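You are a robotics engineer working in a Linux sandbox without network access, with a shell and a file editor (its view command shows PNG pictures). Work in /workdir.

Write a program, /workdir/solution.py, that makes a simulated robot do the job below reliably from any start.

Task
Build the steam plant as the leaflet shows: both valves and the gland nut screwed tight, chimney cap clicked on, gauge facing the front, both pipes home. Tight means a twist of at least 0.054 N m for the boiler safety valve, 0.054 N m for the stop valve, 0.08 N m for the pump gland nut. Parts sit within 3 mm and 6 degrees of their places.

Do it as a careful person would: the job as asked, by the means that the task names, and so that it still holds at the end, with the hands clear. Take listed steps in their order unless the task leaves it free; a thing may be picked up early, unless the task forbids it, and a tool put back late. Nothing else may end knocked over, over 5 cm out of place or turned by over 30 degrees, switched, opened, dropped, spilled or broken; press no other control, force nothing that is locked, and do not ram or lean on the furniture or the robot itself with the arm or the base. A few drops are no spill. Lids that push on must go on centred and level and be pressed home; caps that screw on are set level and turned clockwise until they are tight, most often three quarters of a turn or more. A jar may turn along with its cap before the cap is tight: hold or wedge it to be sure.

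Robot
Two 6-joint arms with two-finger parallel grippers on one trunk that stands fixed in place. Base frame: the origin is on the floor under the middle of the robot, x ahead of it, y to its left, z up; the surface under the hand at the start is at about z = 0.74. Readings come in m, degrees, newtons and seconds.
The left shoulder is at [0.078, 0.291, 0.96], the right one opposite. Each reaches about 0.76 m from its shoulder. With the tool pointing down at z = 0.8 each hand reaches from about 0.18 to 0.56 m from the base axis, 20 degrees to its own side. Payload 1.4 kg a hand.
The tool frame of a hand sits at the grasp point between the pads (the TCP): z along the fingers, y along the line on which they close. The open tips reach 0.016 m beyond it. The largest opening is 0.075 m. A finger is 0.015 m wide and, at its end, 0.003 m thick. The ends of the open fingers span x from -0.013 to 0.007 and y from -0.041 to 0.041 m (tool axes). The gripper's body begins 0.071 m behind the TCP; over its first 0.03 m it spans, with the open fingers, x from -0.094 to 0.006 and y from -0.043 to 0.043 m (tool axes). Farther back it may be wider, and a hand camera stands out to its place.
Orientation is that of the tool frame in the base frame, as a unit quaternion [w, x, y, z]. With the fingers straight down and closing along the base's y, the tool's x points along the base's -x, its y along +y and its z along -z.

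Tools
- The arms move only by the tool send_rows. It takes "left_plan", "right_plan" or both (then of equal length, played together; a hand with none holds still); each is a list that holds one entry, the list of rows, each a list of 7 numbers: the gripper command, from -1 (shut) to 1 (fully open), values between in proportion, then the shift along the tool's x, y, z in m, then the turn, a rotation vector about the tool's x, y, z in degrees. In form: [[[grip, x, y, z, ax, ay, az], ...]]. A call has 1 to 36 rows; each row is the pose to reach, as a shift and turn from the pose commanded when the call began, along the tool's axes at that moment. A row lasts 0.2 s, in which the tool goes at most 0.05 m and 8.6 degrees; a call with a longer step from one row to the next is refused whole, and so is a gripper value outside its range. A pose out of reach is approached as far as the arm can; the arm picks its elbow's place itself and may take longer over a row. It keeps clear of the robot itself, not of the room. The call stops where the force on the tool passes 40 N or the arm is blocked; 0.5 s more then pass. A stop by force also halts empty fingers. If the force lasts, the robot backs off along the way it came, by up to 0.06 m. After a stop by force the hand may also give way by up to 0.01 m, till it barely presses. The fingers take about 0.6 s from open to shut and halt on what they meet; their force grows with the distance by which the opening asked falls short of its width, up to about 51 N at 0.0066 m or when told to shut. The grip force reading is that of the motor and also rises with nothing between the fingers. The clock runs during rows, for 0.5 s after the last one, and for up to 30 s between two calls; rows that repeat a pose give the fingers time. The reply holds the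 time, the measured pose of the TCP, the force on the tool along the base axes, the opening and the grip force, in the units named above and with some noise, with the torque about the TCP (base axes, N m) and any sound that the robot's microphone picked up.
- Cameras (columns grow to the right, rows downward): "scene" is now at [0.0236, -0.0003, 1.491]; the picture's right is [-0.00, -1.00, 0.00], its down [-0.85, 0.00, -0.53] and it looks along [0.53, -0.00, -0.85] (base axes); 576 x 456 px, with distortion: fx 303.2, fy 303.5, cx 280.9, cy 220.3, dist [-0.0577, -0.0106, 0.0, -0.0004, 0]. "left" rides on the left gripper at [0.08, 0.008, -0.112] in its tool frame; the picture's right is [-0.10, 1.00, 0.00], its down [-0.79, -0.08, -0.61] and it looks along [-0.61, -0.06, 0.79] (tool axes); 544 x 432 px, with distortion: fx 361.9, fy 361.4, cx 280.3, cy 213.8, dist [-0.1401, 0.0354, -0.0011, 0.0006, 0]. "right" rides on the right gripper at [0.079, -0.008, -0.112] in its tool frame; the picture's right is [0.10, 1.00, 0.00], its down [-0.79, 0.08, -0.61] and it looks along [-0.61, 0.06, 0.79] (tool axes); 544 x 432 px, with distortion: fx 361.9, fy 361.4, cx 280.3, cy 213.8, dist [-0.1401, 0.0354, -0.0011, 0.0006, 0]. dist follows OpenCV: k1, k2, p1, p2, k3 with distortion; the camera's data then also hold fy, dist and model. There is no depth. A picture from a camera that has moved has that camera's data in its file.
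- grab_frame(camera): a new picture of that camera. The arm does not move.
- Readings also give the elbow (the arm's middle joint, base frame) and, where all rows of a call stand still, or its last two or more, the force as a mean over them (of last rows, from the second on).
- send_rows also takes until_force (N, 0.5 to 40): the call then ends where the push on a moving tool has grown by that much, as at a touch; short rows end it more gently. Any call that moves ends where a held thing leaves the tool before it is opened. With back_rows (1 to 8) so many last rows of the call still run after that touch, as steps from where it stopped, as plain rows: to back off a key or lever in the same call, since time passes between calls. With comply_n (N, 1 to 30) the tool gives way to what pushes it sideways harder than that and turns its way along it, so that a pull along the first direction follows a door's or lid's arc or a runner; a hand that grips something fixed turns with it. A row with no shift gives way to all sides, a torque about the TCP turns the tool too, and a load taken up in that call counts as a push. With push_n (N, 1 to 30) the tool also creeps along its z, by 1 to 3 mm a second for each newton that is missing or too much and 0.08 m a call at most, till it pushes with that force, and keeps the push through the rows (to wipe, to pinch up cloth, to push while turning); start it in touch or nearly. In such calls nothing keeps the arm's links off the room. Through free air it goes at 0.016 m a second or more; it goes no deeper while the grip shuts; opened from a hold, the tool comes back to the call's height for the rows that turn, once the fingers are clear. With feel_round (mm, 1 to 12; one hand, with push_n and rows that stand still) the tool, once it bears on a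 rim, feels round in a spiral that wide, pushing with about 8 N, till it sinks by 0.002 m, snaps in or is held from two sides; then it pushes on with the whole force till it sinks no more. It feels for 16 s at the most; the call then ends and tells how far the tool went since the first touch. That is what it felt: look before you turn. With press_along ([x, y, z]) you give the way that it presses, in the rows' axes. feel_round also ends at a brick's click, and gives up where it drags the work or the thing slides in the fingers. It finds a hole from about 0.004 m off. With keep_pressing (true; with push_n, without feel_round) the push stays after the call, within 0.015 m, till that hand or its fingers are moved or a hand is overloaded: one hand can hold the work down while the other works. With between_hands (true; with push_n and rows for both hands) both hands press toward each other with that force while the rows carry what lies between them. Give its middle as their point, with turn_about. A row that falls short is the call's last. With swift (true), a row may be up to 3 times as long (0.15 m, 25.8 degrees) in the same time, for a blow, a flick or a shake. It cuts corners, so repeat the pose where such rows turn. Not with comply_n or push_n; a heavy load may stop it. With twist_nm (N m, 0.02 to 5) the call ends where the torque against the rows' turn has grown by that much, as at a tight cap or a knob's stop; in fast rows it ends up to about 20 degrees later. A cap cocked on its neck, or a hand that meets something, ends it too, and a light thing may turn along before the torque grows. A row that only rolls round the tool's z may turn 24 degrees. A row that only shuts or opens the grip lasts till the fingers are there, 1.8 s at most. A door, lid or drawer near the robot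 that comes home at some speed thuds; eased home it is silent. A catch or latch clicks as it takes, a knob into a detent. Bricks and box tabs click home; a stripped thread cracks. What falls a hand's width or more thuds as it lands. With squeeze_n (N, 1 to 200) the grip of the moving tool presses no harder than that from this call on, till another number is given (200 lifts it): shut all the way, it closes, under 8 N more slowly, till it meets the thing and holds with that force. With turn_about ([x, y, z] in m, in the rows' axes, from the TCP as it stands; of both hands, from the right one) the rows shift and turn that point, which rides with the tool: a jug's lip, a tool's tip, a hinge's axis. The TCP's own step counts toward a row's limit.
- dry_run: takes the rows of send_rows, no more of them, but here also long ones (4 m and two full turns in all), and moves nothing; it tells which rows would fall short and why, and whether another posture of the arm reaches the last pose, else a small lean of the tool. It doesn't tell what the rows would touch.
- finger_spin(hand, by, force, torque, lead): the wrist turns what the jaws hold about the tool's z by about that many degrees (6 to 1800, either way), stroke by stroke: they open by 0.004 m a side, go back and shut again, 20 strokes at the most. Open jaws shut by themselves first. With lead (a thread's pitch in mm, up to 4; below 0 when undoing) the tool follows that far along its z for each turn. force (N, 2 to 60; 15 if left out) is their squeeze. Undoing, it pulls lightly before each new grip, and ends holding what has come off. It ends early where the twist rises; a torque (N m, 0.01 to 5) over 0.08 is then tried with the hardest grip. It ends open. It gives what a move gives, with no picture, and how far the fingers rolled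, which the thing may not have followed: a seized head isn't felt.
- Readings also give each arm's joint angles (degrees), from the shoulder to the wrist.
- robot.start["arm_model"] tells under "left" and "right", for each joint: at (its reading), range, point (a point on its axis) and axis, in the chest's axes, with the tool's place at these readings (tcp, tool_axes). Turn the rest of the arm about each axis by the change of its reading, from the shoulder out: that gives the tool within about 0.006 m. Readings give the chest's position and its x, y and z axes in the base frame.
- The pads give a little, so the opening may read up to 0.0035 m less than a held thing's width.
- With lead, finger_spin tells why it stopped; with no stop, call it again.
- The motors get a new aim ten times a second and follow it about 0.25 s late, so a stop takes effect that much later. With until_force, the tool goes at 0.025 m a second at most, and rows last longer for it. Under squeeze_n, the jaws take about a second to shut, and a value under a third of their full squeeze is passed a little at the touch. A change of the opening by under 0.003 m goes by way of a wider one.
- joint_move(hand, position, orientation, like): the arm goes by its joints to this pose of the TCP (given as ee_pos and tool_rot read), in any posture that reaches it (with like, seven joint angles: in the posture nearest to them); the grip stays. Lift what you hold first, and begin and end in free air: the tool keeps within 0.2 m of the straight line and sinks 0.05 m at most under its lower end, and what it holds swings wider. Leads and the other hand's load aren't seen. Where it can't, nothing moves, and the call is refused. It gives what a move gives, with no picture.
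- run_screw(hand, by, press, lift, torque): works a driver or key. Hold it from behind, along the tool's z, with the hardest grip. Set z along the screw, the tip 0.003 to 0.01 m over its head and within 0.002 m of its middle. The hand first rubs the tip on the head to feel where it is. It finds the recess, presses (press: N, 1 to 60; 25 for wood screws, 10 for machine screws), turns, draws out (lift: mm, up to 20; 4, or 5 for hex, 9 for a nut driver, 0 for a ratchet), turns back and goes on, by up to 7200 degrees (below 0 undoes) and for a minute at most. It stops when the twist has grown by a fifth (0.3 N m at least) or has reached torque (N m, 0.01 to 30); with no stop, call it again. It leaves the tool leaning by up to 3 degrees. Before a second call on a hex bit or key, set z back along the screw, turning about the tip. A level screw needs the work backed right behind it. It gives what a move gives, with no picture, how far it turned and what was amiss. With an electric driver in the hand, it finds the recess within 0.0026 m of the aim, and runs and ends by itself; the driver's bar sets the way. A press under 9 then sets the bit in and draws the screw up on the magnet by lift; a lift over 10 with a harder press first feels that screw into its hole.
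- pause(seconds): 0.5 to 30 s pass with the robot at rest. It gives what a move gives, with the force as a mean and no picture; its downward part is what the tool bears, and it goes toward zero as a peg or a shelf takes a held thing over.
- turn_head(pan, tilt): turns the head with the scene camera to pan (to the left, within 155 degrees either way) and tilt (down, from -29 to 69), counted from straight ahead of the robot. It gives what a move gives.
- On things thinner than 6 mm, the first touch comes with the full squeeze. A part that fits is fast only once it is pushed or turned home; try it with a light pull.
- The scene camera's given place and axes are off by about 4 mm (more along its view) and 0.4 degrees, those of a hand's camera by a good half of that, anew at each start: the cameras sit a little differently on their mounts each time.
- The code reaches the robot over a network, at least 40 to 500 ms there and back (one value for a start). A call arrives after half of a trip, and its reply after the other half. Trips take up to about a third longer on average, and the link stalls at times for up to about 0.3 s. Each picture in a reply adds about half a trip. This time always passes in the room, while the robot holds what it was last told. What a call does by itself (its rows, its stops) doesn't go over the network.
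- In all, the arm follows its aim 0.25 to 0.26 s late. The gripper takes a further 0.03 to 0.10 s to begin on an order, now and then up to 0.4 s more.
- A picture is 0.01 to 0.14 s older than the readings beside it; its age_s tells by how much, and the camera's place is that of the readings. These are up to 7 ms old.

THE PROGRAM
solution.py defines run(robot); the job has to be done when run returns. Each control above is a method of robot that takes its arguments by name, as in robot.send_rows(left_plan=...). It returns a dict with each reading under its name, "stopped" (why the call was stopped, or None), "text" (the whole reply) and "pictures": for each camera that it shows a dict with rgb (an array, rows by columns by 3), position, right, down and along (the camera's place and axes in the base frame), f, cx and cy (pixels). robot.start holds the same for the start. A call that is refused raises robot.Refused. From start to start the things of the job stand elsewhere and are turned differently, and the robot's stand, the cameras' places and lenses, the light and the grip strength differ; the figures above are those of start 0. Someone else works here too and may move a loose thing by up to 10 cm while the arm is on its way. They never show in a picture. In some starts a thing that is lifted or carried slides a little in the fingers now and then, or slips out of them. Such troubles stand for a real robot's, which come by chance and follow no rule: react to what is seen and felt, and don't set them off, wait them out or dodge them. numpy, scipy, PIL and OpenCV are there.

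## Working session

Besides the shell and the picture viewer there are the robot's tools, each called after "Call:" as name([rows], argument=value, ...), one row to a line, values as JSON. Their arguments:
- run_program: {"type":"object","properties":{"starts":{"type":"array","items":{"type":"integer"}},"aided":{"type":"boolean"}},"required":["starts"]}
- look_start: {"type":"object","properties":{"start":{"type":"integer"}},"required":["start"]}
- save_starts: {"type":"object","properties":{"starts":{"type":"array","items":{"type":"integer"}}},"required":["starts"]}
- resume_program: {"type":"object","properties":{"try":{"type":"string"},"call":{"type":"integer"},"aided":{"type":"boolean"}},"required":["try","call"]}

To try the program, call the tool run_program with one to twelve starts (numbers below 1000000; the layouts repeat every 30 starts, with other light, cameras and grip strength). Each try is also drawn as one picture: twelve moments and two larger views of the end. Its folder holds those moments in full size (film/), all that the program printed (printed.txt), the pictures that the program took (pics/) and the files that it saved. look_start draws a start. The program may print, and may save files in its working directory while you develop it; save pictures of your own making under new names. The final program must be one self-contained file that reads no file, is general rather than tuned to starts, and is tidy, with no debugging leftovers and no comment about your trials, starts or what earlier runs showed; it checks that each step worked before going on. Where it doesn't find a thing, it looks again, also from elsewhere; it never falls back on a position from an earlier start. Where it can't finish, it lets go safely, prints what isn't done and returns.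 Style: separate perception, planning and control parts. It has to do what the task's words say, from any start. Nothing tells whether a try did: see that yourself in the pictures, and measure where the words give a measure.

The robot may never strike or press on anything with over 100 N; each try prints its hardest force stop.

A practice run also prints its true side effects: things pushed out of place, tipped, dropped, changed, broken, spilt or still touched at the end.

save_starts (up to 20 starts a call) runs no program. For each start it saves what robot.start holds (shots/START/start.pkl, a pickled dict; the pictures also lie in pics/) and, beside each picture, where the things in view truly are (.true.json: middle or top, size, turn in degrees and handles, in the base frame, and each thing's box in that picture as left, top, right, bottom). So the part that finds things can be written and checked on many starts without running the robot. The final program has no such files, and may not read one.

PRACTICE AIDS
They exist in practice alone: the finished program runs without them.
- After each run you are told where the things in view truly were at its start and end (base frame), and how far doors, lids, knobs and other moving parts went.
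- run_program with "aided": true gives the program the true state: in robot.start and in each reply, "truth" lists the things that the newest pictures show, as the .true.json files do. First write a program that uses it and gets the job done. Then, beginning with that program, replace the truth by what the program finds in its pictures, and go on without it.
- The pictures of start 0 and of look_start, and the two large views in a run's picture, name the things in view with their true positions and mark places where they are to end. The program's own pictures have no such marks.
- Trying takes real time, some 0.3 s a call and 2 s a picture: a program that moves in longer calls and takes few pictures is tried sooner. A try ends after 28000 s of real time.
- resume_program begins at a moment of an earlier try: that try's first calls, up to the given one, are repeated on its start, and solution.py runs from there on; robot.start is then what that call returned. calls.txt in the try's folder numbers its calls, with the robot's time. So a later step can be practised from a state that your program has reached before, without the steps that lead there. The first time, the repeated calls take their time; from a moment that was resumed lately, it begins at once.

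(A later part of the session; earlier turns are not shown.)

```bash
cd /workdir; cat src/34_route.py src/36_sight.py src/16_kinds.py
```

```text
# =============================================================================
# Planning: grasps, and routes from grasp to grasp
# =============================================================================

WIDEST = 75 * MM
JAW_PLAY = 6 * MM
SHALLOWEST = 13
PAD_X = -2 * MM
BACK_OFF = 30 * MM
HOVER = 14 * MM
SPINS, PITCHES = np.arange(0, 360, 15), np.arange(-180, 180, 10)
ROOM_COST = (np.inf, 3.0, 1.2, 0.4, 0.1, 0.0)
TRANSFER_COST, BARRED_COST = 3.0, 5.0
FIRST_STROKE = 45 * DEG


def open_for(width, play=JAW_PLAY):
    return np.minimum(width + 2 * play, WIDEST)


def levelled(place):
    """A round part's pose, spun about its axis till its y is level."""
    return place @ turn(UP, heading(place[2, :2]))


class Grasps:
    """The tool's poses on a part. Those of one family hold it alike, as it is round."""

    def __init__(self, kind):
        poses, rows, families = [], [], {}
        skin = thinned(kind.shape.skin, 3 * MM)
        for grip in kind.grips:
            frame = pose(basis(grip.axis), np.array(grip.at) * MM)
            depths = np.linspace(grip.depth, SHALLOWEST, 3 if grip.depth < 9 else 2)
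            for spin, pitch, depth in itertools.product(grip.spins or SPINS, PITCHES, depths):
                tool = frame @ pose(tool_rotation(spin * DEG, pitch * DEG)) @ shift(-PAD_X, 0, -depth * MM)
                if self.fits(carry(inverse(tool), skin), grip.width * MM):
                    key = (id(grip), pitch, depth, spin * (kind.symmetry != ROUND))
                    poses.append(tool)
                    rows.append((grip.width * MM, grip.cost + 0.2 * (depth - grip.depth),
                                 families.setdefault(key, len(families))))
        self.poses, (self.width, self.cost, self.family) = np.array(poses), np.array(rows).T

    def add_held(self, kind, tool, width):
        """Adds the grasp in which a hand now holds the part, as a family of its own."""
        spins = SPINS * DEG if kind.symmetry == ROUND else [0]
        self.poses = np.vstack([self.poses, [turn(UP, spin) @ tool for spin in spins]])
        self.width, self.cost, self.family = (
            np.r_[column, np.full(len(spins), value)] for column, value in (
                (self.width, width), (self.cost, 3.0), (self.family, self.family.max() + 1)))

    @staticmethod
    def fits(points, width):
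        """Whether the jaws close on the part and nothing else of it is in the gripper's way."""
        x, y, z = points[:, 0] / MM, abs(points[:, 1]) / MM, points[:, 2] / MM
        back = np.interp(z, (-55, -13, 16), (-63, -31, -9))
        outer = open_for(width) / 2 / MM + np.interp(z, (-55, -13, 16), (26, 9, 5))
        finger = (z < 17.5) & (x > back) & (x < 9) & (y > width / 2 / MM + 1.2) & (y < outer)
        return not (finger | (z < -58) & (x < 12)).any()


@dataclass
class Station:
    """A pose where a part may be picked or put; it is entered from lift above."""
    place: np.ndarray
    lift: float = 15 * MM
    entry: float = 0.0
    cost: float = 0.0
    final: bool = False
    stroke: float = 0.0
    shy: float = 0.0
    play: float = JAW_PLAY
    prices: np.ndarray = None
    checked: bool = False


@dataclass
class Leg:
    """One transfer: a hand, the tool's poses on the part at either end, and where the part goes."""
    hand: object
    pick: np.ndarray
    put: np.ndarray
    width: float
    origin: Station
    station: Station


def posture_cost(model, angles, tools):
    leeway = model.leeway(angles) / DEG
    cost = (2 * (1 - leeway / 16).clip(0) ** 2 + (angles[..., 4] / (55 * DEG)) ** 2
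            + 0.5 * (angles[..., 5] / (100 * DEG)) ** 2)
    return np.where((leeway > 3) & (stand_gap(model, tools) > STAND_GAP), cost, np.inf)


def room_cost(space, tools, cloud):
    margin, height = space.measure(tools, cloud)
    return np.where(height > 0.8 * MM, np.take(ROOM_COST, np.searchsorted(MARGINS, margin)), np.inf)


class Router:
    """Finds the cheapest chain of transfers that takes a part to its seat."""

    def __init__(self, scene, hands, kind, barred=()):
        self.scene, self.hands, self.kind, self.barred = scene, hands, kind, barred
        self.grasps = Grasps(kind)

    def seats(self, scene):
        kind, seat = self.kind, scene.seat_of(self.kind)
        return [Station(seat @ shift(z=shy) @ twin, kind.rim - shy + HOVER, kind.entry * MM, shy / MM,
                        True, FIRST_STROKE * (kind.thread > 0), shy, kind.play * MM)
                for twin in kind.twins for shy in np.unique(np.linspace(0, kind.shy * MM, 3))]

    def stopovers(self, body, space):
        """Where the part could be put down to be gripped anew: free spots of the board, or its holder."""
        kind, scene = self.kind, self.scene
        rests = resting_poses(kind)
        stations, attitudes = [], turned_poses(kind, rests[0], 30 * DEG) * kind.stands
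        if (body.world[2, 2] < 0.7 or body.parent and not kind.stands) and len(rests) > 1:
            lying = [rest for rest in rests if abs(rest[2, 2]) < 0.7] or rests[1:]
            nearest = max(lying, key=lambda rest: rest[2, :3] @ body.world[2, :3])
            attitudes += turned_poses(kind, nearest, 30 * DEG)
        if kind.name in HOLDERS_ON_BOARD and not kind.stands:
            depth = (CUP if kind.name == "ram" else HOLDER).high[2] - 3 * MM
            headings = np.arange(0, 360, 180 if kind.symmetry == 2 else 15 if kind.symmetry else 360)
            stations += [Station(scene.in_holder(kind.name) @ turn(UP, angle * DEG), depth + HOVER,
                                 depth, cost=1.5) for angle in headings]
        for spot, cost in self.free_spots(space):
            stations += [Station(shift(*spot) @ attitude, cost=cost + (attitude[2, 2] < 0.9))
                         for attitude in attitudes]
        return stations

    def free_spots(self, space):
        reach = np.ptp(self.kind.shape.hull, axis=0)[:2 if self.kind.stands else 3].max() / 2
        grid = np.array(list(itertools.product(np.arange(-34, 35), np.arange(-14, 15), [0.9]))) * 0.01
        spots = carry(self.scene.board.world, grid)
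        spots = spots[(self.scene.inset(spots, self.scene.board) > reach + 8 * MM)
                      & (self.scene.inset(spots, self.scene.bedplate) < -reach - 8 * MM)]
        things = np.vstack([carry(body.world, body.shape.skin[::4]) for body in space.things])
        free = cKDTree(things[:, :2]).query(spots[:, :2])[0] - reach
        chosen = []
        while free.max() > 12 * MM and len(chosen) < 14:
            best = np.argmax(free.clip(max=0.045) - 0.1 * spots[:, 0] * (free > 12 * MM) + (free > 12 * MM))
            chosen.append((spots[best], 30 * max(0.04 - free[best], 0)))
            free[np.linalg.norm(spots - spots[best], axis=1) < 0.07] = 0
        return chosen

    def price(self, station):
        """The cost of each grasp at a station for each hand, as far as the arm's reach decides."""
        tools = station.place @ self.grasps.poses
        lean = np.arccos(-tools[:, 2, 2].clip(-1, 1))
        station.prices = np.full((len(self.hands), len(tools)), np.inf)
        for hand, prices in zip(self.hands, station.prices):
            index = np.flatnonzero((lean < 92 * DEG) & (tools[:, 2, 3] + 0.2 * tools[:, 2, 0] > 0.6))
            prices[index] = self.grasps.cost[index] / 2 + station.cost / 2 + (
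                (lean[index] / (50 * DEG)) ** 2 * (1 if station.entry else 0.3))
            for moved in self.sweep(station, tools):
                index = index[np.isfinite(prices[index])]
                angles = hand.model.solve(moved[index], exact=False)
                prices[index] += posture_cost(hand.model, angles, moved[index]) / 3
        for hand, tool in self.barred:
            alike = ((tools[:, :3, :3] * tool[:3, :3]).sum((1, 2)) > 2.8) & (
                np.linalg.norm(tools[:, :3, 3] - tool[:3, 3], axis=1) < 25 * MM)
            station.prices[self.hands.index(hand), alike] += BARRED_COST

    @staticmethod
    def sweep(station, tools):
        poses = [tools, tools @ shift(z=-BACK_OFF), shift(z=station.lift) @ tools]
        if station.stroke:
            poses.append(turn(UP, -station.stroke, station.place[:3, 3]) @ tools)
        return poses

    def check(self, station, space):
        """Adds to a station's prices what the things around it cost."""
        tools = station.place @ self.grasps.poses
        for (hand, prices), width in itertools.product(zip(self.hands, station.prices),
                                                       np.unique(self.grasps.width)):
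            cloud = gripper_cloud(hand.model, open_for(width, station.play))
            worst = np.zeros(len(tools))
            for moved in self.sweep(station, tools)[::-1]:
                index = np.flatnonzero(np.isfinite(prices + worst) & (self.grasps.width == width))
                worst[index] = np.maximum(worst[index], room_cost(space, moved[index], cloud))
            prices += worst
        station.checked = True

    def cheapest(self, stations, direct=True):
        """The cheapest chain from the first station to a seat, as (hand, family, station) steps."""
        order = np.argsort(self.grasps.family, kind="stable")
        starts = np.flatnonzero(np.diff(self.grasps.family[order], prepend=-1))
        prices = np.array([np.minimum.reduceat(station.prices[:, order], starts, axis=1).ravel()
                           for station in stations])
        value = np.array([0 if station.final else np.inf for station in stations])
        for _ in range(4):
            onward = prices[1:] + value[1:, None] + TRANSFER_COST
            value = np.minimum(value, (prices + onward.min(0)).min(1))
        options = onward if direct else np.where(value[1:, None] > 0, onward, np.inf)
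        cost, chain, here = (prices[0] + options.min(0)).min(), [], 0
        while np.isfinite(cost) and not stations[here].final and len(chain) < 4:
            choice = np.argmin(prices[here] + options.min(0))
            here, options = 1 + options[:, choice].argmin(), onward
            chain.append((*divmod(choice, len(starts)), stations[here]))
        return cost, chain

    def origin(self, body, space):
        """The station that a route starts from; a held part has only the grasp that it is in."""
        holder = next((hand for hand in self.hands if hand.load is body), None)
        if holder:
            self.grasps.add_held(self.kind, inverse(body.local), holder.load_width)
            held = np.outer([hand is holder for hand in self.hands], self.grasps.family == self.grasps.family[-1])
            return Station(body.world, prices=np.where(held, 0, np.inf))
        if self.kind.symmetry == ROUND:
            body.local = levelled(body.local)
        station = Station(body.world, self.scene.lift_for(body),
                          play=self.kind.play * MM if self.scene.near_seat(body) else JAW_PLAY)
        self.price(station)
        self.check(station, space)
        return station

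    def leg(self, origin, hand, family, station):
        pick, put = (np.argmin(end.prices[hand] + np.where(self.grasps.family == family, 0, np.inf))
                     for end in (origin, station))
        return Leg(self.hands[hand], self.grasps.poses[pick], self.grasps.poses[put],
                   self.grasps.width[pick], origin, station)

    def first_leg(self, body, future=None):
        """The first transfer of the cheapest route, or None if there is no route.

        With a future scene, the route leads to a stopover now and to the seat only then."""
        space = Space(self.scene, [body])
        stations = [self.origin(body, space)] + self.seats(future or self.scene)
        if future:
            space = Space(self.scene, [body], future.seated)
        for station in stations[1:]:
            self.price(station)
            self.check(station, Space(future, [future.parts[body.name]]) if future else space)
        cost, chain = self.cheapest(stations, not future)
        if cost > 2.4 * TRANSFER_COST:
            for station in self.stopovers(body, space):
                self.price(station)
                stations.append(station)
            cost, chain = self.cheapest(stations, not future)
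            while any(not station.checked for _, _, station in chain):
                for _, _, station in chain:
                    if not station.checked:
                        self.check(station, space)
                cost, chain = self.cheapest(stations, not future)
        return self.leg(stations[0], *chain[0]) if chain else None

    def way_down(self, body):
        """The transfer that lays a held part on the board just as it is held, or None."""
        space, rot = Space(self.scene, [body]), body.world[:3, :3]
        origin, centred = self.origin(body, space), pose(rot, -rot @ body.shape.middle)
        stations = [Station(self.scene.set_down(body.shape, shift(*spot) @ turn(UP, yaw) @ centred), cost=cost)
                    for spot, cost in self.free_spots(space) for yaw in np.arange(0, 360, 45) * DEG]
        for station in stations:
            self.price(station)
            station.prices += origin.prices
        while stations and np.isfinite((best := min(stations, key=lambda s: s.prices.min())).prices.min()):
            if best.checked:
                return self.leg(origin, best.prices.min(1).argmin(), self.grasps.family[-1], best)
            self.check(best, space)
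        return None

# =============================================================================
# Planning: where to look from
# =============================================================================

LINK = Shape(20 * MM, 20 * MM).rod(WHITE, 42, -40, 300).done()
SIGHT = unit([0, -0.14, 1])
GAZES = np.array([tool_rotation(*np.array(angles) * DEG) for angles in itertools.product(
    range(-60, 61, 15), range(-20, 71, 10), range(-90, 91, 30))])
DISTANCES = (0.19, 0.22, 0.26, 0.31, 0.38, 0.46)


def gripper_bodies(tool, opening):
    bodies = [Body("palm", PALM, np.eye(4), tool)]
    for side in (1, -1):
        place = shift(y=side * opening / 2)
        bodies += [Body("finger", FINGERS[side], place, tool),
                   Body("slider", SLIDERS[side], place, tool)]
    return bodies


def arm_bodies(model, angles, opening):
    """The gripper, its camera and the long links."""
    tool, places, _ = model.chain(angles)
    links = [Body("link", LINK, pose(basis(b - a), a)) for a, b in zip(places[1:3], places[2:4])]
    return gripper_bodies(Frame(tool), opening) + links + [Body("camera", CAMERA, tool @ model.mount)]


def viewpoints(model, target):
    """Motor angles and camera poses from which a hand's camera looks at a point."""
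    rots = rotation(UP * heading(target - model.base[:3, 3])) @ GAZES
    tools = np.tile(np.eye(4), (len(DISTANCES), len(rots), 1, 1))
    tools[..., :3, :3] = rots
    tools[..., :3, 3] = [target - rots @ carry(model.mount, SIGHT * distance) for distance in DISTANCES]
    tools = tools.reshape(-1, 4, 4)
    return model.solve(tools), tools


def plan_view(space, hand, marks, hiding, other_model, other_path, eyes=(), slope=30 * DEG):
    """Motor angles for a hand to see the marks from, across the other eyes' sight, or None."""
    model, target = hand.model, marks.mean(0)
    angles, tools = viewpoints(model, target)
    sights = (tools @ model.mount)[:, :3, 3] - target
    cost = (0.5 * posture_cost(model, angles, tools) + 12 * np.linalg.norm(sights, axis=1)
            + ((np.arcsin(unit(sights)[:, 2]) - slope) / (25 * DEG)) ** 2
            + 0.3 * abs(angles - hand.angles).max(1))
    for eye in eyes:
        cost += 0.6 / (np.sin(angle_between(sights, eye - target)) ** 2 + 0.02)
    order = np.argsort(cost)[:min(np.isfinite(cost).sum(), 900)]
    for other_angles in other_path:
        order = order[arm_gap(model, angles[order], other_model, other_angles) > ARM_GAP + 10 * MM]
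    order = order[space.room(tools[order], gripper_cloud(model, WIDEST)) > 11 * MM]
    best, least = None, np.inf
    for i in order[:60]:
        if cost[i] < least:
            camera = Camera(hand.optics, tools[i] @ model.mount)
            seen = camera.sees(marks, hiding + gripper_bodies(Frame(tools[i]), WIDEST)).mean()
            if seen > 0.2 and cost[i] + 6 * (1 - seen) < least:
                best, least = angles[i], cost[i] + 6 * (1 - seen)
    return best

# =============================================================================
# The plant: its parts, where they sit and where they may be gripped
# =============================================================================

ROUND = 0


@dataclass
class Grip:
    """A section that the jaws may close on, across its axis (mm, degrees).

    depth is how far past the TCP its middle lies between the fingers. A spin of 0 closes
    along the part's y, one of 90 along its x; without spins, any will do."""
    at: tuple
    width: float
    depth: float
    spins: tuple = None
    axis: tuple = (0, 0, 1)
    cost: float = 0.0


@dataclass
class Kind:
    """A part: it sits on its base at seat, and is engaged over the last entry mm of its way down.

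    It is pressed home with so many newtons, or screwed down by thread mm. In a well that many mm
    deep the jaws may let go up to shy mm above the seat, and open by only play mm."""
    name: str
    shape: Shape
    symmetry: int
    base: str
    seat: tuple
    entry: float
    grips: list
    stands: bool = True
    press: float = 5.0
    clicks: bool = False
    thread: float = 0.0
    well: float = 0.0
    shy: float = 0.0
    play: float = 6.0

    @property
    def seat_pose(self):
        return pose(at=np.array(self.seat) * MM)

    @property
    def rim(self):
        """The height over the seat from which the part is free to move aside."""
        return max(self.entry, self.well) * MM

    @property
    def twins(self):
        """The turns about its own axis that leave the part looking the same."""
        count = self.symmetry or 1
        return [turn(UP, 2 * np.pi * i / count) for i in range(count)]


ACROSS_X, ACROSS_Y = (90, 270), (0, 180)


def pipe_grips(half_span, top):
    return [Grip((0, 0, top - 2.9), 5.8, 6, axis=(1, 0, 0)),
            Grip((0, 0, top - 20), 2 * half_span + 5.8, 6, ACROSS_X, cost=0.5)]


KINDS = {kind.name: kind for kind in [
    Kind("burner", burner_shape(), ROUND, "bedplate", (-95.2, 0, 8), 7,
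         [Grip((0, 0, 12.5), 33.8, 10)]),
    Kind("firebox", firebox_shape(), 2, "bedplate", (-95.2, 0, 8), 7,
         [Grip((0, 0, 30), 56.4, 3)]),
    Kind("boiler", boiler_shape(), 1, "firebox", (0, 0, 45.1), 6.9,
         [Grip((0, 0, 68), 56.2, 2), Grip((0, 0, 46), 56.2, 2)]),
    Kind("safety valve", safety_valve_shape(), ROUND, "boiler", (-19.4, 0, 90.8), 5.6,
         [Grip((0, 0, 23), 15.6, 9)], stands=False, thread=3),
    Kind("stop valve", stop_valve_shape(), ROUND, "boiler", (19.6, 0, 90.8), 6.6,
         [Grip((0, 0, 25.5), 15.6, 9)], thread=3),
    Kind("gauge", gauge_shape(), 1, "boiler", (0, -36.8, 67.4), 9.7,
         [Grip((0, 0, 39.4), 31, 7, ACROSS_X), Grip((0, 0, 42), 13.5, 7, ACROSS_Y),
          Grip((0, 0, 39.4), 31, 10, axis=(0, 1, 0), cost=1.5), Grip((0, 0, 15), 11.6, 10, cost=2.5)],
         stands=False),
    Kind("chimney", chimney_shape(), ROUND, "boiler", (0, 0, 87.6), 12.2,
         [Grip((0, 0, 56), 18.2, 6)]),
    Kind("cap", cap_shape(), ROUND, "chimney", (0, 0, 66.9), 7.6,
         [Grip((0, 0, 12), 27.8, 10)], press=12, clicks=True),
    Kind("tank", tank_shape(), 1, "bedplate", (98.3, 0, 8), 7,
         [Grip((0, 0, 42), 49.6, 3), Grip((-7.4, 0, 42), 64.4, 3, ACROSS_X, cost=0.5)]),
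    Kind("pump", pump_shape(), 2, "bedplate", (11.1, 0, 8), 7,
         [Grip((0, 0, 48), 53.4, 3, ACROSS_X), Grip((0, 0, 54), 18.8, 5, ACROSS_Y),
          Grip((20, 0, 52), 13.4, 10, cost=2.5), Grip((-20, 0, 52), 13.4, 10, cost=2.5)]),
    Kind("strainer", strainer_shape(), ROUND, "tank", (0, 0, 4), 12,
         [Grip((0, 0, 37), 18, 10), Grip((0, 0, 26), 18, 6)], well=54, shy=8, play=3),
    Kind("gland nut", nut_shape(), ROUND, "pump", (0, 0, 65.8), 6.6,
         [Grip((0, 0, 12), 23.4, 10)], thread=3),
    Kind("lid", lid_shape(), ROUND, "tank", (0, 0, 50.4), 7.3,
         [Grip((0, 0, 25), 13.8, 11)]),
    Kind("ram", ram_shape(), ROUND, "pump", (0, 0, 30), 51.6,
         [Grip((0, 0, 76), 22.2, 8), Grip((0, 0, 56), 9.6, 10, cost=1.0)], stands=False),
    Kind("wide pipe", wide_pipe_shape(), 2, "bedplate", (-33.1, 0, 60.2), 9,
         pipe_grips(24.1, 59.7), stands=False),
    Kind("narrow pipe", narrow_pipe_shape(), 2, "bedplate", (48.25, 0, 60.5), 9,
         pipe_grips(17, 47.6), stands=False),
]}


def resting_poses(kind):
    """The ways the part may rest on a level floor at the origin, upright first."""
    shape = kind.shape
    centre = shape.skin.mean(0)
    hull = ConvexHull(shape.hull - centre)
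    normals, heights = hull.equations[:, :3], -hull.equations[:, 3]
    around = np.arange(8) * np.pi / 4
    nudges = unit(np.c_[0.15 * np.cos(around), 0.15 * np.sin(around), np.ones(8)])
    downs = [-UP]
    for down in normals[np.argsort(heights)]:
        if kind.symmetry == ROUND:
            down = np.array([np.hypot(*down[:2]), 0, down[2]])
        if max(carry(twin, down) @ other for other in downs for twin in kind.twins) < 0.93:
            lifts = (hull.points @ basis(down) @ np.vstack([UP, nudges]).T).max(0)
            if lifts[1:].min() > lifts[0] - 0.06 * MM:
                downs.append(down)
    poses = []
    for down in downs:
        rot = align(down, -UP)
        poses.append(pose(rot, np.r_[-(rot @ shape.middle)[:2], -(shape.hull @ rot[2]).min()]))
    return poses


def turned_poses(kind, rest, step):
    """A resting pose at all headings that differ."""
    order = 1 if abs(rest[2, 2]) < 0.99 else kind.symmetry
    headings = np.arange(0, 2 * np.pi / order - 1e-6, step) if order else [0]
    return [turn(UP, angle) @ rest for angle in headings]
```

```bash
cd /workdir; cat src/26_scene.py src/28_search.py dev/harness.py
```

```text
# =============================================================================
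# Perception: the scene
# =============================================================================

TABLE_HEIGHT = 0.74
BOARD_TOP = TABLE_HEIGHT + 9 * MM
BOARD, BEDPLATE, LEAFLET = board_shape(), bedplate_shape(), leaflet_shape()
HOLDER, CUP = holder_shape(), cup_shape()
BEDPLATE_ON_BOARD = shift(0.3 * MM, 35.5 * MM, 9 * MM)
LEAFLET_BY_BOARD = shift(y=0.23)
HOLDERS_ON_BOARD = {"gauge": [(-64.6, -99.6)], "wide pipe": [(-8.7, -99.8), (39.4, -99.8)],
                    "narrow pipe": [(93.4, -99.8), (127.5, -99.8)], "safety valve": [(-200, -30.5)],
                    "ram": [(190.5, 115.3)]}


def find_bedplate(view):
    """The pose of the red patch that is most like the bedplate in size."""
    red, green, blue = np.moveaxis(np.float32(view.image), 2, 0)
    mask = np.uint8((red > 1.9 * green) & (red > 1.6 * blue) & (red > 30))
    mask = cv2.morphologyEx(mask, cv2.MORPH_OPEN, np.ones((3, 3)))
    size, level = (BEDPLATE.high - BEDPLATE.low)[:2], BOARD_TOP + 7 * MM
    best, least = None, 0.08
    for contour in cv2.findContours(mask, cv2.RETR_EXTERNAL, cv2.CHAIN_APPROX_NONE)[0]:
        corners = np.float32(view.on_level(contour[:, 0], level)[:, :2])
        centre, sides, angle = cv2.minAreaRect(corners)
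        miss = abs(np.sort(sides)[::-1] - size).sum()
        if miss < least:
            yaw = (angle * DEG + (np.pi / 2 if sides[0] < sides[1] else 0)) % np.pi - np.pi
            best, least = pose(rotation(UP * yaw), (*centre, BOARD_TOP)), miss
    return best


class Scene:
    """The board with what is fixed to it, the leaflet, and the parts as last seen."""

    def __init__(self, bedplate_pose):
        self.board = Body("board", BOARD, bedplate_pose @ inverse(BEDPLATE_ON_BOARD))
        self.bedplate = Body("bedplate", BEDPLATE, BEDPLATE_ON_BOARD, self.board)
        self.leaflet = Body("leaflet", LEAFLET, LEAFLET_BY_BOARD, self.board)
        self.holders = [Body("holder", CUP if name == "ram" else HOLDER,
                             shift(x * MM, y * MM, 9 * MM), self.board)
                        for name, places in HOLDERS_ON_BOARD.items() for x, y in places]
        self.table = None
        self.parts, self.seated = {}, []

    @classmethod
    def from_overview(cls, view):
        place = find_bedplate(view)
        if place is None:
            return None
        scene = cls(place)
        scene.board.loosen(information([0.02, 0.02, 1e-5], [1e-5, 1e-5, 5 * DEG]))
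        pairs = [(view, scene.board), (view, scene.bedplate)]
        outlines, _ = fit(pairs, [view, scene.board])
        if outlines[pairs[1]].support() < 0.4:
            return None
        scene.find_leaflet(view)
        scene.find_table(view)
        return scene

    def find_leaflet(self, view):
        """Slides the leaflet's outline over the picture, at a few headings, and fits the best."""
        trials = []
        for yaw in np.arange(-12, 13, 3) * DEG:
            self.leaflet.local = LEAFLET_BY_BOARD @ turn(UP, yaw)
            outline = Outline(view, self.leaflet)
            score = outline.slide(50, 2)
            foot = self.leaflet.world[:3, 3]
            step = view.on_level(view.project(foot) + best_shift(score), TABLE_HEIGHT)[0] - foot
            trials.append((score.max(), inverse(self.board.world) @ shift(*step) @ self.leaflet.world))
        self.leaflet.local = max(trials, key=lambda trial: trial[0])[1]
        self.leaflet.loosen(information([0.02, 0.02, 1e-5], [1e-5, 1e-5, 3 * DEG]))
        fit([(view, self.leaflet)], [self.leaflet], spreads=(3, 2, 1))
        view.forget()

    def find_table(self, view):
        """The outline of the wooden top around the board."""
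        wood = likelihood(tones(view.image) - self.mat_tone(view), *TONES[TABLE]) > 30
        wood = cv2.morphologyEx(np.uint8(wood), cv2.MORPH_OPEN, np.ones((5, 5)))
        places = [carry(self.board.world, BOARD.hull * 1.2)]
        for contour in cv2.findContours(wood, cv2.RETR_EXTERNAL, cv2.CHAIN_APPROX_SIMPLE)[0]:
            rim = view.on_level(contour[:, 0], TABLE_HEIGHT)
            if self.inset(rim, self.board).max() > -0.05:
                places.append(rim)
        self.table = ConvexHull(np.vstack(places)[:, :2]).equations

    def mat_tone(self, view):
        """The board's colour in a picture, by which the other colours are judged."""
        spots = carry(self.board.world, BOARD.skin[BOARD.skin_normal[:, 2] > 0.9])
        spots = spots[view.sees(spots, [self.bedplate])]
        if len(spots) < 15:
            return tones(USUAL_MAT)
        return tones(np.median(view.sample(view.project(spots)[None])[0], 0))

    def ground(self, places, ramp=1e-4):
        """The height of the table, the board or the bedplate under places."""
        height = np.full(places.shape[:-1], TABLE_HEIGHT)
        for body, thickness in (self.board, 9 * MM), (self.bedplate, 8 * MM):
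            height += thickness * np.clip(0.5 + self.inset(places, body) / ramp, 0, 1)
        return height

    def in_holder(self, name):
        """The pose of a part that stands in the holder made for it."""
        middle = np.mean(HOLDERS_ON_BOARD[name], 0) * MM
        return self.board.world @ shift(*middle, 12 * MM)

    def base_of(self, kind):
        return self.bedplate if kind.base == "bedplate" else self.parts[kind.base]

    def seat_of(self, kind):
        return self.base_of(kind).world @ kind.seat_pose

    def seat_like(self, kind, place):
        """Of the poses that put a part on its seat, the one nearest to a place."""
        seat = self.seat_of(kind)
        if kind.symmetry == ROUND:
            return spun_like(seat, place)
        return max((seat @ twin for twin in kind.twins), key=lambda twin: twin[:3, 0] @ place[:3, 0])

    def near_seat(self, body):
        offset = (body.world - self.seat_of(KINDS[body.name]))[:3, 3]
        return np.hypot(*offset[:2]) < 10 * MM and offset[2] > -5 * MM

    def is_seated(self, kind):
        return self.parts.get(kind.name) in self.seated

    def attach(self, kind):
        """Notes that a part is on its seat."""
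        body = self.parts[kind.name]
        body.parent, body.local = self.base_of(kind), kind.seat_pose
        self.seated.append(body)

    def detach(self, body):
        """Notes that a part stands where it is by itself."""
        body.local, body.parent = body.world, None
        if body in self.seated:
            self.seated.remove(body)

    def foreseen(self, kind):
        """The scene as it will be when a part's turn comes."""
        scene = copy.copy(self)
        scene.parts, scene.seated = {name: copy.copy(body) for name, body in self.parts.items()}, []
        for earlier in itertools.takewhile(lambda other: other is not kind, KINDS.values()):
            scene.parts[earlier.name] = Body(earlier.name, earlier.shape, np.eye(4))
            scene.attach(earlier)
        return scene

    def holder_under(self, point):
        return next((holder for holder in self.holders
                     if np.linalg.norm((point - holder.middle)[:2]) < 7 * MM), None)

    def lift_for(self, body):
        """How far a part must rise to come free of where it rests."""
        if self.near_seat(body):
            return 15 * MM + KINDS[body.name].rim
        points = carry(body.world, body.shape.hull)
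        holder = self.holder_under(points[points[:, 2].argmin()])
        return 15 * MM + (holder.shape.high[2] if holder else 0)

    def set_down(self, shape, place):
        """A pose raised or lowered till the part rests on the ground or in a holder."""
        points = carry(place, shape.skin if place[2, 2] < 0.999 else shape.hull)
        lowest = points[points[:, 2].argmin()]
        if self.holder_under(lowest):
            return shift(z=BOARD_TOP + 3 * MM - lowest[2]) @ place
        return shift(z=(self.ground(points) - points[:, 2]).max()) @ place

    @staticmethod
    def inset(places, body):
        """How far inside a plate's rim the places lie."""
        local = (places[..., :2] - body.world[:2, 3]) @ body.world[:2, :2]
        return (body.shape.high[:2] - abs(local)).min(-1)

    @property
    def fixtures(self):
        return [self.board, self.bedplate] + self.holders

    def bodies(self, without=()):
        return [body for body in self.fixtures + list(self.parts.values()) if body not in without]

    def landmarks(self, view):
        return [(view, body) for body in self.fixtures + self.seated if view.may_show(body)]

    def register(self, view):
        """Finds the camera's true pose from the landmarks. Returns whether they bear it out."""
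        pairs, others = self.landmarks(view), self.bodies()
        before = np.linalg.inv(view.info)
        doubt = view.focal[0] * np.sqrt(np.diag(before)[[3, 4]].max() + np.diag(before)[:2].max() / 0.1)
        if doubt > 3:
            self.aim_roughly(view, pairs, int(min(4 * doubt, MAP_MARGIN)))
        spreads = (6, 4, 2, 1, 0.7) if doubt > 3 else (2.5, 1, 0.7)
        outlines, (after,) = fit(pairs, [view], others, spreads)
        counts = np.array([len(outline) for outline in outlines.values()])
        correction = twist_between(view.prior, view.local)
        good = (counts.sum() > 60 and correction @ view.info @ correction < 45
                and np.average([o.support() for o in outlines.values()], weights=counts) > 0.4)
        if good:
            view.learn(before, correction, after)
            view.loosen(np.linalg.inv(after))
        else:
            view.local = view.prior.copy()
        return good

    def aim_roughly(self, view, pairs, reach):
        """Turns the camera by the shift of the picture that best lays the edges onto it."""
        outlines = [Outline(*pair, self.bodies(), spacing=3) for pair in pairs]
        scores = [outline.slide(reach, 3) for outline in outlines if len(outline)]
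        if scores:
            right, down = best_shift(sum(scores)) / view.focal
            view.local = view.local @ pose(rotation([down, -right, 0]))
        view.forget()

# =============================================================================
# Perception: finding the parts
# =============================================================================

VOXEL, LAYER, LAYERS = 4 * MM, 5 * MM, 18
LEAST_QUALITY = 0.55


def shown_share(view, body, others):
    points = carry(body.world, body.shape.skin[::len(body.shape.skin) // 16])
    return view.sees(points, others).mean() if view.may_show(body) else 0.0


def best_views(views, body, others, count):
    """Views that show the body large and from different sides."""
    sights = np.array([view.world[:3, 3] - body.middle for view in views])
    worth = np.array([shown_share(view, body, others) * view.focal[0] for view in views])
    worth, chosen = worth / np.linalg.norm(sights, axis=1), []
    while len(chosen) < count and worth.max() > 0:
        chosen.append(views[worth.argmax()])
        worth *= np.minimum(angle_between(sights, sights[worth.argmax()]) / (40 * DEG), 1) ** 0.5
        worth[views.index(chosen[-1])] = 0
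    return chosen


def neighbours(body, bodies, reach=0.12):
    return [other for other in bodies if other.name != body.name
            and np.linalg.norm(other.middle - body.middle) < reach + other.shape.radius < 0.3]


def edge_support(outlines):
    outlines = list(outlines)
    return sum(o.support() * len(o) for o in outlines) / (sum(map(len, outlines)) + 10)


def loosen_on_floor(scene, body, distance, angle):
    """Rests a body on the ground and frees it to slide, turn and roll; over a step it may also lean."""
    level = np.ptp(scene.ground(carry(body.world, body.shape.hull))) < MM
    upright = level and body.local[2, 2] > np.cos(8 * DEG) and not scene.holder_under(body.local[:3, 3])
    if upright:
        body.local = pose(align(body.local[:3, 2], UP) @ body.local[:3, :3], body.local[:3, 3])
    body.local = scene.set_down(body.shape, body.local)
    axis, lean = body.local[:3, 2], 0.7 * DEG if upright else 2 * DEG if level else angle
    info = information([distance, distance, MM if level else 2 * MM], 1.0)
    info[3:, 3:] = np.linalg.inv(angle ** 2 * (np.outer(UP, UP) + np.outer(axis, axis)) + lean ** 2 * np.eye(3))
    body.loosen_about(body.middle, info)


class Judge:
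    """Fits resting parts to registered views and rates the outcome by edges and colours."""

    def __init__(self, scene, views):
        self.scene, self.views = scene, views
        self.evidence = {view: colour_evidence(view, scene) for view in views}

    def colour_match(self, body, views, others):
        """The mean evidence over what the views show of a body."""
        shape, world = body.shape, body.world
        sample = slice(None, None, len(shape.skin) // 200 + 1)
        normals = shape.skin_normal[sample] @ world[:3, :3].T
        points = carry(world, shape.skin[sample]) + 0.4 * MM * normals
        total, weights = 0.0, 1e-9
        for view in views:
            sight = view.world[:3, 3] - points
            weight = dot(normals, unit(sight)) / np.linalg.norm(sight, axis=1)
            index = np.flatnonzero(weight > 0)
            index = index[view.sees(points[index], others + [body])]
            u, v = np.int32(view.project(points[index]).T + 0.5)
            total += self.evidence[view][v, u, shape.material[sample][index]] @ weight[index]
            weights += weight[index].sum()
        return total / weights / ODDS_SCALE

    def rate(self, body, outlines, others):
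        gap = abs(self.scene.set_down(body.shape, body.local) - body.local)[2, 3]
        colours = self.colour_match(body, [outline.view for outline in outlines], others)
        body.quality = (edge_support(outlines) + 0.15 * colours - 0.02 * max(gap / MM - 2, 0)
                        + 0.04 * np.clip(body.local[2, 2] * 2, -1, 1))

    def try_pose(self, kind, place, views, others, stages, rated=None):
        """Fits a part from a first pose; the body's quality tells how good it looks in the first views."""
        body = Body(kind.name, kind.shape, place)
        for spreads in stages:
            loosen_on_floor(self.scene, body, 6 * MM, 15 * DEG)
            outlines, _ = fit([(view, body) for view in views], [body], others, spreads, rounds=3)
        self.rate(body, list(outlines.values())[:rated], others)
        return body

    def follow(self, body):
        """The part as the first view shows it, at or near the pose that it was last seen in."""
        others, trials = neighbours(body, self.scene.bodies()), []
        for step in np.r_[0, 9 * MM * np.exp(2j * np.pi * np.arange(6) / 6)]:
            trials.append(self.try_pose(KINDS[body.name], shift(step.real, step.imag) @ body.local,
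                                        self.views, others, [(5, 2.5), (1.5, 1, 0.7)], rated=1))
            if trials[0].quality > 0.75:
                break
        best = by_quality(trials)[0]
        return best if best.quality > trials[0].quality + 0.08 else trials[0]

    def variants(self, kind, place):
        """Poses that are easily mistaken for this one: spun, end for end, or leaning off the board."""
        middle = carry(place, kind.shape.middle)
        spins = np.arange(0, 360 / kind.symmetry, 30) * DEG if kind.symmetry else [0]
        ends = [place] if place[2, 2] > 0.8 else [
            place, turn(UP if place[2, 2] > -0.8 else X_AXIS, np.pi, middle) @ place]
        places = [end @ turn(UP, spin) for end in ends for spin in spins]
        inset = [self.scene.inset(middle + step * MM, self.scene.board) for step in np.eye(3)]
        if abs(inset[2]) < kind.shape.radius and place[2, 2] > 0.8:
            level = turn(unit(cross(place[:3, 2], UP)), angle_between(place[:3, 2], UP), middle) @ place
            steepest = np.arctan2(18 * MM, np.ptp(kind.shape.hull[:, 1]))
            hinge = cross(unit(np.subtract(inset, inset[2])), UP)
            places += [turn(hinge, share * steepest, middle) @ level for share in (0, 0.5, 0.9)]
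        return places

    def best_of(self, kind, places):
        """The best-looking body from first poses at one site, or None if the site is hidden."""
        probe = Body(kind.name, kind.shape, places[0])
        others = neighbours(probe, self.scene.bodies())
        views = best_views(self.views, probe, others, 4)
        if not views or max(shown_share(view, probe, others) for view in views) < 0.4:
            return None
        rough = lambda starts: by_quality(
            self.try_pose(kind, place, views[:2], others, [(5, 2.5)]) for place in starts)
        firsts = rough(places)
        seconds = by_quality(rough(self.variants(kind, firsts[0].local)) + firsts[1:])
        return by_quality(self.try_pose(kind, body.local, views, others, [(3, 1.5), (1, 0.7)])
                          for body in seconds[:3])[0]


def by_quality(bodies):
    return sorted((body for body in bodies if body), key=lambda body: -body.quality)


class Finder(Judge):
    """Searches a patch of the table for parts."""

    def __init__(self, scene, views, low, high):
        super().__init__(scene, views)
        self.grid = np.stack(np.meshgrid(*map(np.arange, low, high, [VOXEL] * 2), indexing="ij"), -1)
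        self.floor = scene.ground(self.grid, ramp=30 * MM)
        self.volume = self.gather_volume()
        behind = carry(inverse(scene.leaflet.world), np.dstack([self.grid, self.floor]))
        self.taken = (behind[..., 1] > -5 * MM) & (abs(behind[..., 0]) < LEAFLET.high[0])
        self.taken |= (self.grid @ scene.table[:, :2].T + scene.table[:, 2]).max(-1) > 10 * MM

    def gather_volume(self):
        """The views' mean evidence, by material, layer above the floor and place."""
        known = self.scene.holders + list(self.scene.parts.values())
        masks = {view: open_pixels(view, known) for view in self.views}
        volume = np.zeros((len(PART_MATERIALS), LAYERS) + self.floor.shape, np.float32)
        for layer in range(LAYERS):
            points = np.dstack([self.grid, self.floor + (layer + 0.5) * LAYER]).reshape(-1, 3)
            total, weights = np.zeros((len(points), len(volume)), np.float32), np.full(len(points), 0.5)
            for view in self.views:
                local = carry(inverse(view.world), points)
                index = np.flatnonzero(abs(local[:, :2]).max(1) < local[:, 2])
                pixels = view.pixels(local[index])
                inside = view.contains(pixels)
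                index, (u, v) = index[inside], np.int32(pixels[inside].T + 0.5)
                weight = masks[view][v, u] * np.minimum(0.3 / local[index, 2], 1)
                total[index] += self.evidence[view][v, u] * np.float32(weight[:, None] / ODDS_SCALE)
                weights[index] += weight
            volume[:, layer] = (total.T / weights).reshape((-1,) + self.floor.shape)
        return volume

    def exclude(self, body):
        """Keeps other parts out of the room that a body takes up."""
        points = carry(body.world, body.shape.skin)
        mask = np.zeros(self.floor.shape, np.uint8)
        cells = np.int32((points[:, :2] - self.grid[0, 0]) / VOXEL + 0.5)
        cv2.fillConvexPoly(mask, cv2.convexHull(cells[:, ::-1].copy()), 1)
        self.volume[:, :, mask > 0] = np.minimum(self.volume[:, :, mask > 0], -1)

    def colour_scores(self, shape, place):
        """The mean evidence for a part in this attitude, at every place of the grid."""
        shown = np.flatnonzero(shape.skin_normal @ place[2, :3] > -0.5)
        sample = np.random.default_rng(0).choice(shown, 90)
        points = carry(place, shape.skin[sample])
        layers = np.int32(points[:, 2] / LAYER).clip(0, LAYERS - 1)
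        cells, pad = np.int32(np.round(points[:, :2] / VOXEL)), 20
        rows, columns = self.floor.shape
        score = np.zeros((rows + 2 * pad, columns + 2 * pad), np.float32)
        for material, layer, (i, j) in zip(shape.material[sample], layers, pad - cells):
            score[i:i + rows, j:j + columns] += self.volume[material, layer] + 2
        return score[pad:-pad, pad:-pad] / len(sample) - 2

    def sites(self, kind):
        """Likely poses of a part, grouped by place, the best first."""
        attitudes = [place for rest in resting_poses(kind) for place in turned_poses(kind, rest, 20 * DEG)]
        found = []
        for place in attitudes:
            score = self.colour_scores(kind.shape, place) - 9 * self.taken + 0.15 * place[2, 2]
            for _ in range(5):
                i, j = np.unravel_index(score.argmax(), score.shape)
                found.append((score[i, j], shift(*self.grid[i, j], self.floor[i, j]) @ place))
                score[max(i - 6, 0):i + 7, max(j - 6, 0):j + 7] = -9
        sites = []
        for score, place in sorted(found, key=lambda entry: -entry[0]):
            middle = carry(place, kind.shape.middle)
            site = next((site for site in sites if np.linalg.norm(site[0] - middle) < 25 * MM), None)
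            if site is None and score > -1.2:
                sites.append((middle, [place]))
            elif site is not None and len(site[1]) < 8:
                site[1].append(place)
        return [places for _, places in sites[:8]]

    def find(self, kind):
        """The best-looking pose of a part, or None if nothing looks like it."""
        sites = self.sites(kind)
        if kind.name in HOLDERS_ON_BOARD:
            sites.insert(1, [self.scene.in_holder(kind.name)])
        found = []
        for count, places in enumerate(sites, 1):
            found = by_quality(found + [self.best_of(kind, places)])
            if found and found[0].quality > 1.05 - 0.07 * count:
                break
        return found[0] if found and found[0].quality > LEAST_QUALITY else None
"""dev harness: logging, checkpoints, annotated crops"""
import re,os,sys,time,pickle,glob,traceback
os.environ['OPENBLAS_NUM_THREADS']='1'
from viz import *
import S
TN={v.replace('_',' ').replace('nut','gland nut'):k for k,v in NAMES.items()}
class Dev:
    def __init__(s,robot,n=0):
        s._r=robot; s.start=robot.start; s.Refused=robot.Refused; s.n=n; s.truth={}; s.f=open('log.txt','w'); s.T=None; s.ims=[]; s.t0=time.time(); s.sim=0; s.wait=0; s.pics=0
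        os.makedirs('m',exist_ok=True); s._up(robot.start); G['dev']=s
    def _up(s,r):
        for t in r.get('truth',[]): s.truth[t['name']]=t
    def log(s,*a): print(re.sub(' +',' ',' '.join(map(str,(f'[{s.n}]',*a,G.pop('looks',''))))).replace('[ ','[').replace(' ]',']'),file=s.f,flush=True)
    def __getattr__(s,name):
        if name.startswith('_'): raise AttributeError(name)
        def f(**k):
            t=time.time(); r=getattr(s._r,name)(**k); s.wait+=time.time()-t; s._up(r); s.n+=1; s.sim=r.get('t',s.sim); s.pics+=name=='grab_frame'
            if name!='grab_frame':
                extra=[l for l in r['text'].split('\n') if not l.startswith(('t:','left_','right_','chest','head pan','left joints','right joints'))]
                if extra: s.log('TEXT',extra)
            return r
        return f
    def stats(s): return f'calls {s.n} pics {s.pics} sim {s.sim:.0f}s real {time.time()-s.t0:.0f}s waiting {s.wait:.0f}s cpu {time.process_time():.0f}s'
    def checkpoint(s,B,**k):
        r=B.rig.robot; B.rig.robot=None; pickle.dump((B,k),open(f'm/ck{s.n}.pkl','wb')); B.rig.robot=r
    def flush(s,tag):
        if s.ims: cv2.imwrite(f'm/{tag}.jpg',sheet(s.ims,min(6,len(s.ims)))); s.ims=[]
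G={}
def resume(robot,folder,n):
    B,k=pickle.load(open(f'/workdir/runs/{folder}/m/ck{n}.pkl','rb')); B.rig.robot=Dev(robot,n); G.update(k); G['scene']=B.scene; return B
def log(*a): G['dev'].log(*a)
def crop_view(v,body,extra=(),label='',size=260):
    sc=G['scene']; outs=[Outline(v,b,sc.bodies(),spacing=3) for b in (body,*extra)]
    G['dev'].ims.append(draw(v,outs,body.middle,body.shape.radius*1.2+.012,size,label=f"{G['dev'].n} {label}"))
def wrap_method(cls,name,after=None,before=None):
    old=getattr(cls,name)
    def f(self,*a,**k):
        if before: before(self,*a,**k)
        try: r=old(self,*a,**k)
        except Trouble as e:
            log('TROUBLE in',name,e); raise
        if after: after(self,r,*a,**k)
        return r
    setattr(cls,name,f)
_read=Hand.read
def read(h,reply):
    h.force=np.array(reply.get(h.side+'_mean force',reply[h.side+'_contact_force'])); h.torque=np.array(reply[h.side+'_torque']); _read(h,reply)
Hand.read=read
def state(h):
    T=G.get('T'); o=f'{h.side[0]} gap {h.opening*1e3:.1f} F{h.force.round(0)} '
    if T is not None and T.hand is h:
        if h.load:
            g=T.target; w=h.load.world
            o+=f' off{((w-g)[:3,3]*1e3).round(1)} rot{(rotation_vector(w[:3,:3]@g[:3,:3].T)/DEG).round(1)}'
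        else: o+=f' tcp-part{((h.pose-T.respin(T.body.world,h.pose@inverse(T.leg.pick))@T.leg.pick)[:3,3]*1e3).round(1)}'
    return o
wrap_method(Hand,'send',lambda h,r,aims,*a,**k: log(len(aims),state(h)))
def _t(T,r,*a,**k):
    G['T']=T; G['scene']=T.scene; z=(T.station.place@T.leg.put)[:3,2]; y=(T.body.world@T.leg.pick)[:3,2]
    log('=== LEG',T.kind.name,T.hand.side,'final' if T.station.final else T.station.place[:3,3],f'shy {T.station.shy*1e3:.0f}' if T.station.shy else '',f'pick {np.arccos(-y[2])/DEG:.0f}@{heading(y)/DEG:.0f} put {np.arccos(-z[2])/DEG:.0f}@{heading(z)/DEG:.0f} width {T.leg.width*1e3:.0f}')
wrap_method(Transfer,'__init__',_t)
_look=Watcher.look
def look(self,hand):
    G['scene']=self.scene; p=hand.pose.copy(); v=_look(self,hand); G.setdefault('views',[]).append(v); del G['views'][:-4]
    G['looks']=G.get('looks','')+(f" {hand.side[0]}{((hand.pose-p)[:3,3]*1e3).round(1)}" if abs(hand.pose-p).max()>0 else ' UNREGISTERED'); return v
Watcher.look=look
_sight=Watcher.sight
def sight(self,hand,body,*a,**k):
    p=body.middle
    try: return _sight(self,hand,body,*a,**k)
    finally: log('sight',body.name,f'q {body.quality:.2f} moved',((body.middle-p)*1e3).round(1)); crop_view(G['views'][-1],body,label=f'sight {body.quality:.2f}')
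Watcher.sight=sight
_measure=Watcher.measure
def measure(self,hand,observer,base=None,*a,**k):
    b=hand.load; p=b.local.copy(); pb=base.world.copy() if base else None; vs=_measure(self,hand,observer,base,*a,**k); d=b.local@inverse(p)
    log('measure',b.name,f'q {b.quality:.2f} in hand',(d[:3,3]*1e3).round(1),(rotation_vector(d[:3,:3])/DEG).round(1),'base',(twist_between(pb,base.world)*np.repeat([1e3,1/DEG],3)).round(1) if base else '',[round(Outline(v,base,self.scene.bodies()).support(),2) for v in vs] if base else '',state(hand),truth(b.name))
    for v in vs: crop_view(v,b,[base] if base else [],f'{b.quality:.2f}')
    return vs
Watcher.measure=measure
def truth(name):
    t=G['dev'].truth.get(TN[name]); return t and f"TRUE {t['centre']} yaw {t['yaw']} tilt {t.get('tilt')} z {t['foot_top_z']}"
START=int(os.getcwd().split('start')[-1]) if '_start' in os.getcwd() else None
_seated=Watcher.shows_seated
def shows_seated(self,kind,views):
    r=_seated(self,kind,views); b=self.scene.parts[kind.name]; base=self.scene.base_of(kind)
    log('CONFIRM',kind.name,r,f'q {b.quality:.2f} base q',[round(Outline(v,base,self.scene.bodies()).support(),2) for v in views],(twist_between(self.scene.seat_like(kind,b.world),b.world)*np.repeat([1e3,1/DEG],3)).round(1),truth(kind.name))
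    for v in views: crop_view(v,b,[],f'confirm {b.quality:.2f}')
    return r
Watcher.shows_seated=shows_seated
_run=Transfer.run
def t_run(T):
    if G.get('B'): G['dev'].checkpoint(G['B'],T=T)
    try: _run(T)
    except Trouble as e: log('TROUBLE',e,truth(T.kind.name)); raise
    finally: G['dev'].flush(f"{G['dev'].n}_{T.kind.name.replace(' ','_')}"); log('END',G['dev'].stats())
Transfer.run=t_run
wrap_method(Transfer,'regrip',before=lambda T,*a: log('stroke end',T.hand.torque,'lag',(rotation_vector(forward(T.hand.model.base,T.hand.angles)[0][:3,:3]@forward(T.hand.model.base,T.hand.aim-T.hand.lead)[0][:3,:3].T)/DEG).round(1)))
wrap_method(Watcher,'find_again',lambda W,r,k: log('FOUND',k.name,W.scene.parts[k.name].middle*1e3,f'q {W.scene.parts[k.name].quality:.2f}',truth(k.name)))
def guarded(f):
    def run(robot):
        try: f(robot)
        except Exception: log(traceback.format_exc()); print(traceback.format_exc()[-600:])
        G['dev'].flush('last'); print(G['dev'].stats())
    return run

S.print=lambda *a: log('NOTE',*a)
def full(robot,names=None):
    D=Dev(robot); failed=[]
    try:
        B=Builder(Rig(D)); G['scene']=B.scene; G['B']=B
        B.watcher.find_parts(list(KINDS),B.watcher.survey())
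        pickle.dump((B.scene,[h.model for h in B.rig.hands]),open(f'/tmp/scene{START%30}.pkl','wb'))
        log('NOTE found',{n:round(b.quality,2) for n,b in B.scene.parts.items() if b.quality<.75},'missing',[n for n in KINDS if n not in B.scene.parts])
        kinds=[KINDS[n] for n in names or KINDS]
        for k in kinds: B.stage(k)
        for k in kinds:
            if k.base in failed or k.name=='lid' and 'strainer' in failed or k.name=='ram' and 'gland nut' in failed: failed.append(k.name); continue
            try: B.fit(k)
            except Trouble: failed.append(k.name); B.lay_down()
        B.finish()
    except Exception: log(traceback.format_exc()); print(traceback.format_exc()[-400:])
    D.flush('last'); D.checkpoint(B); log('NOTE failed',failed,D.stats()); print('failed',failed,D.stats())
```

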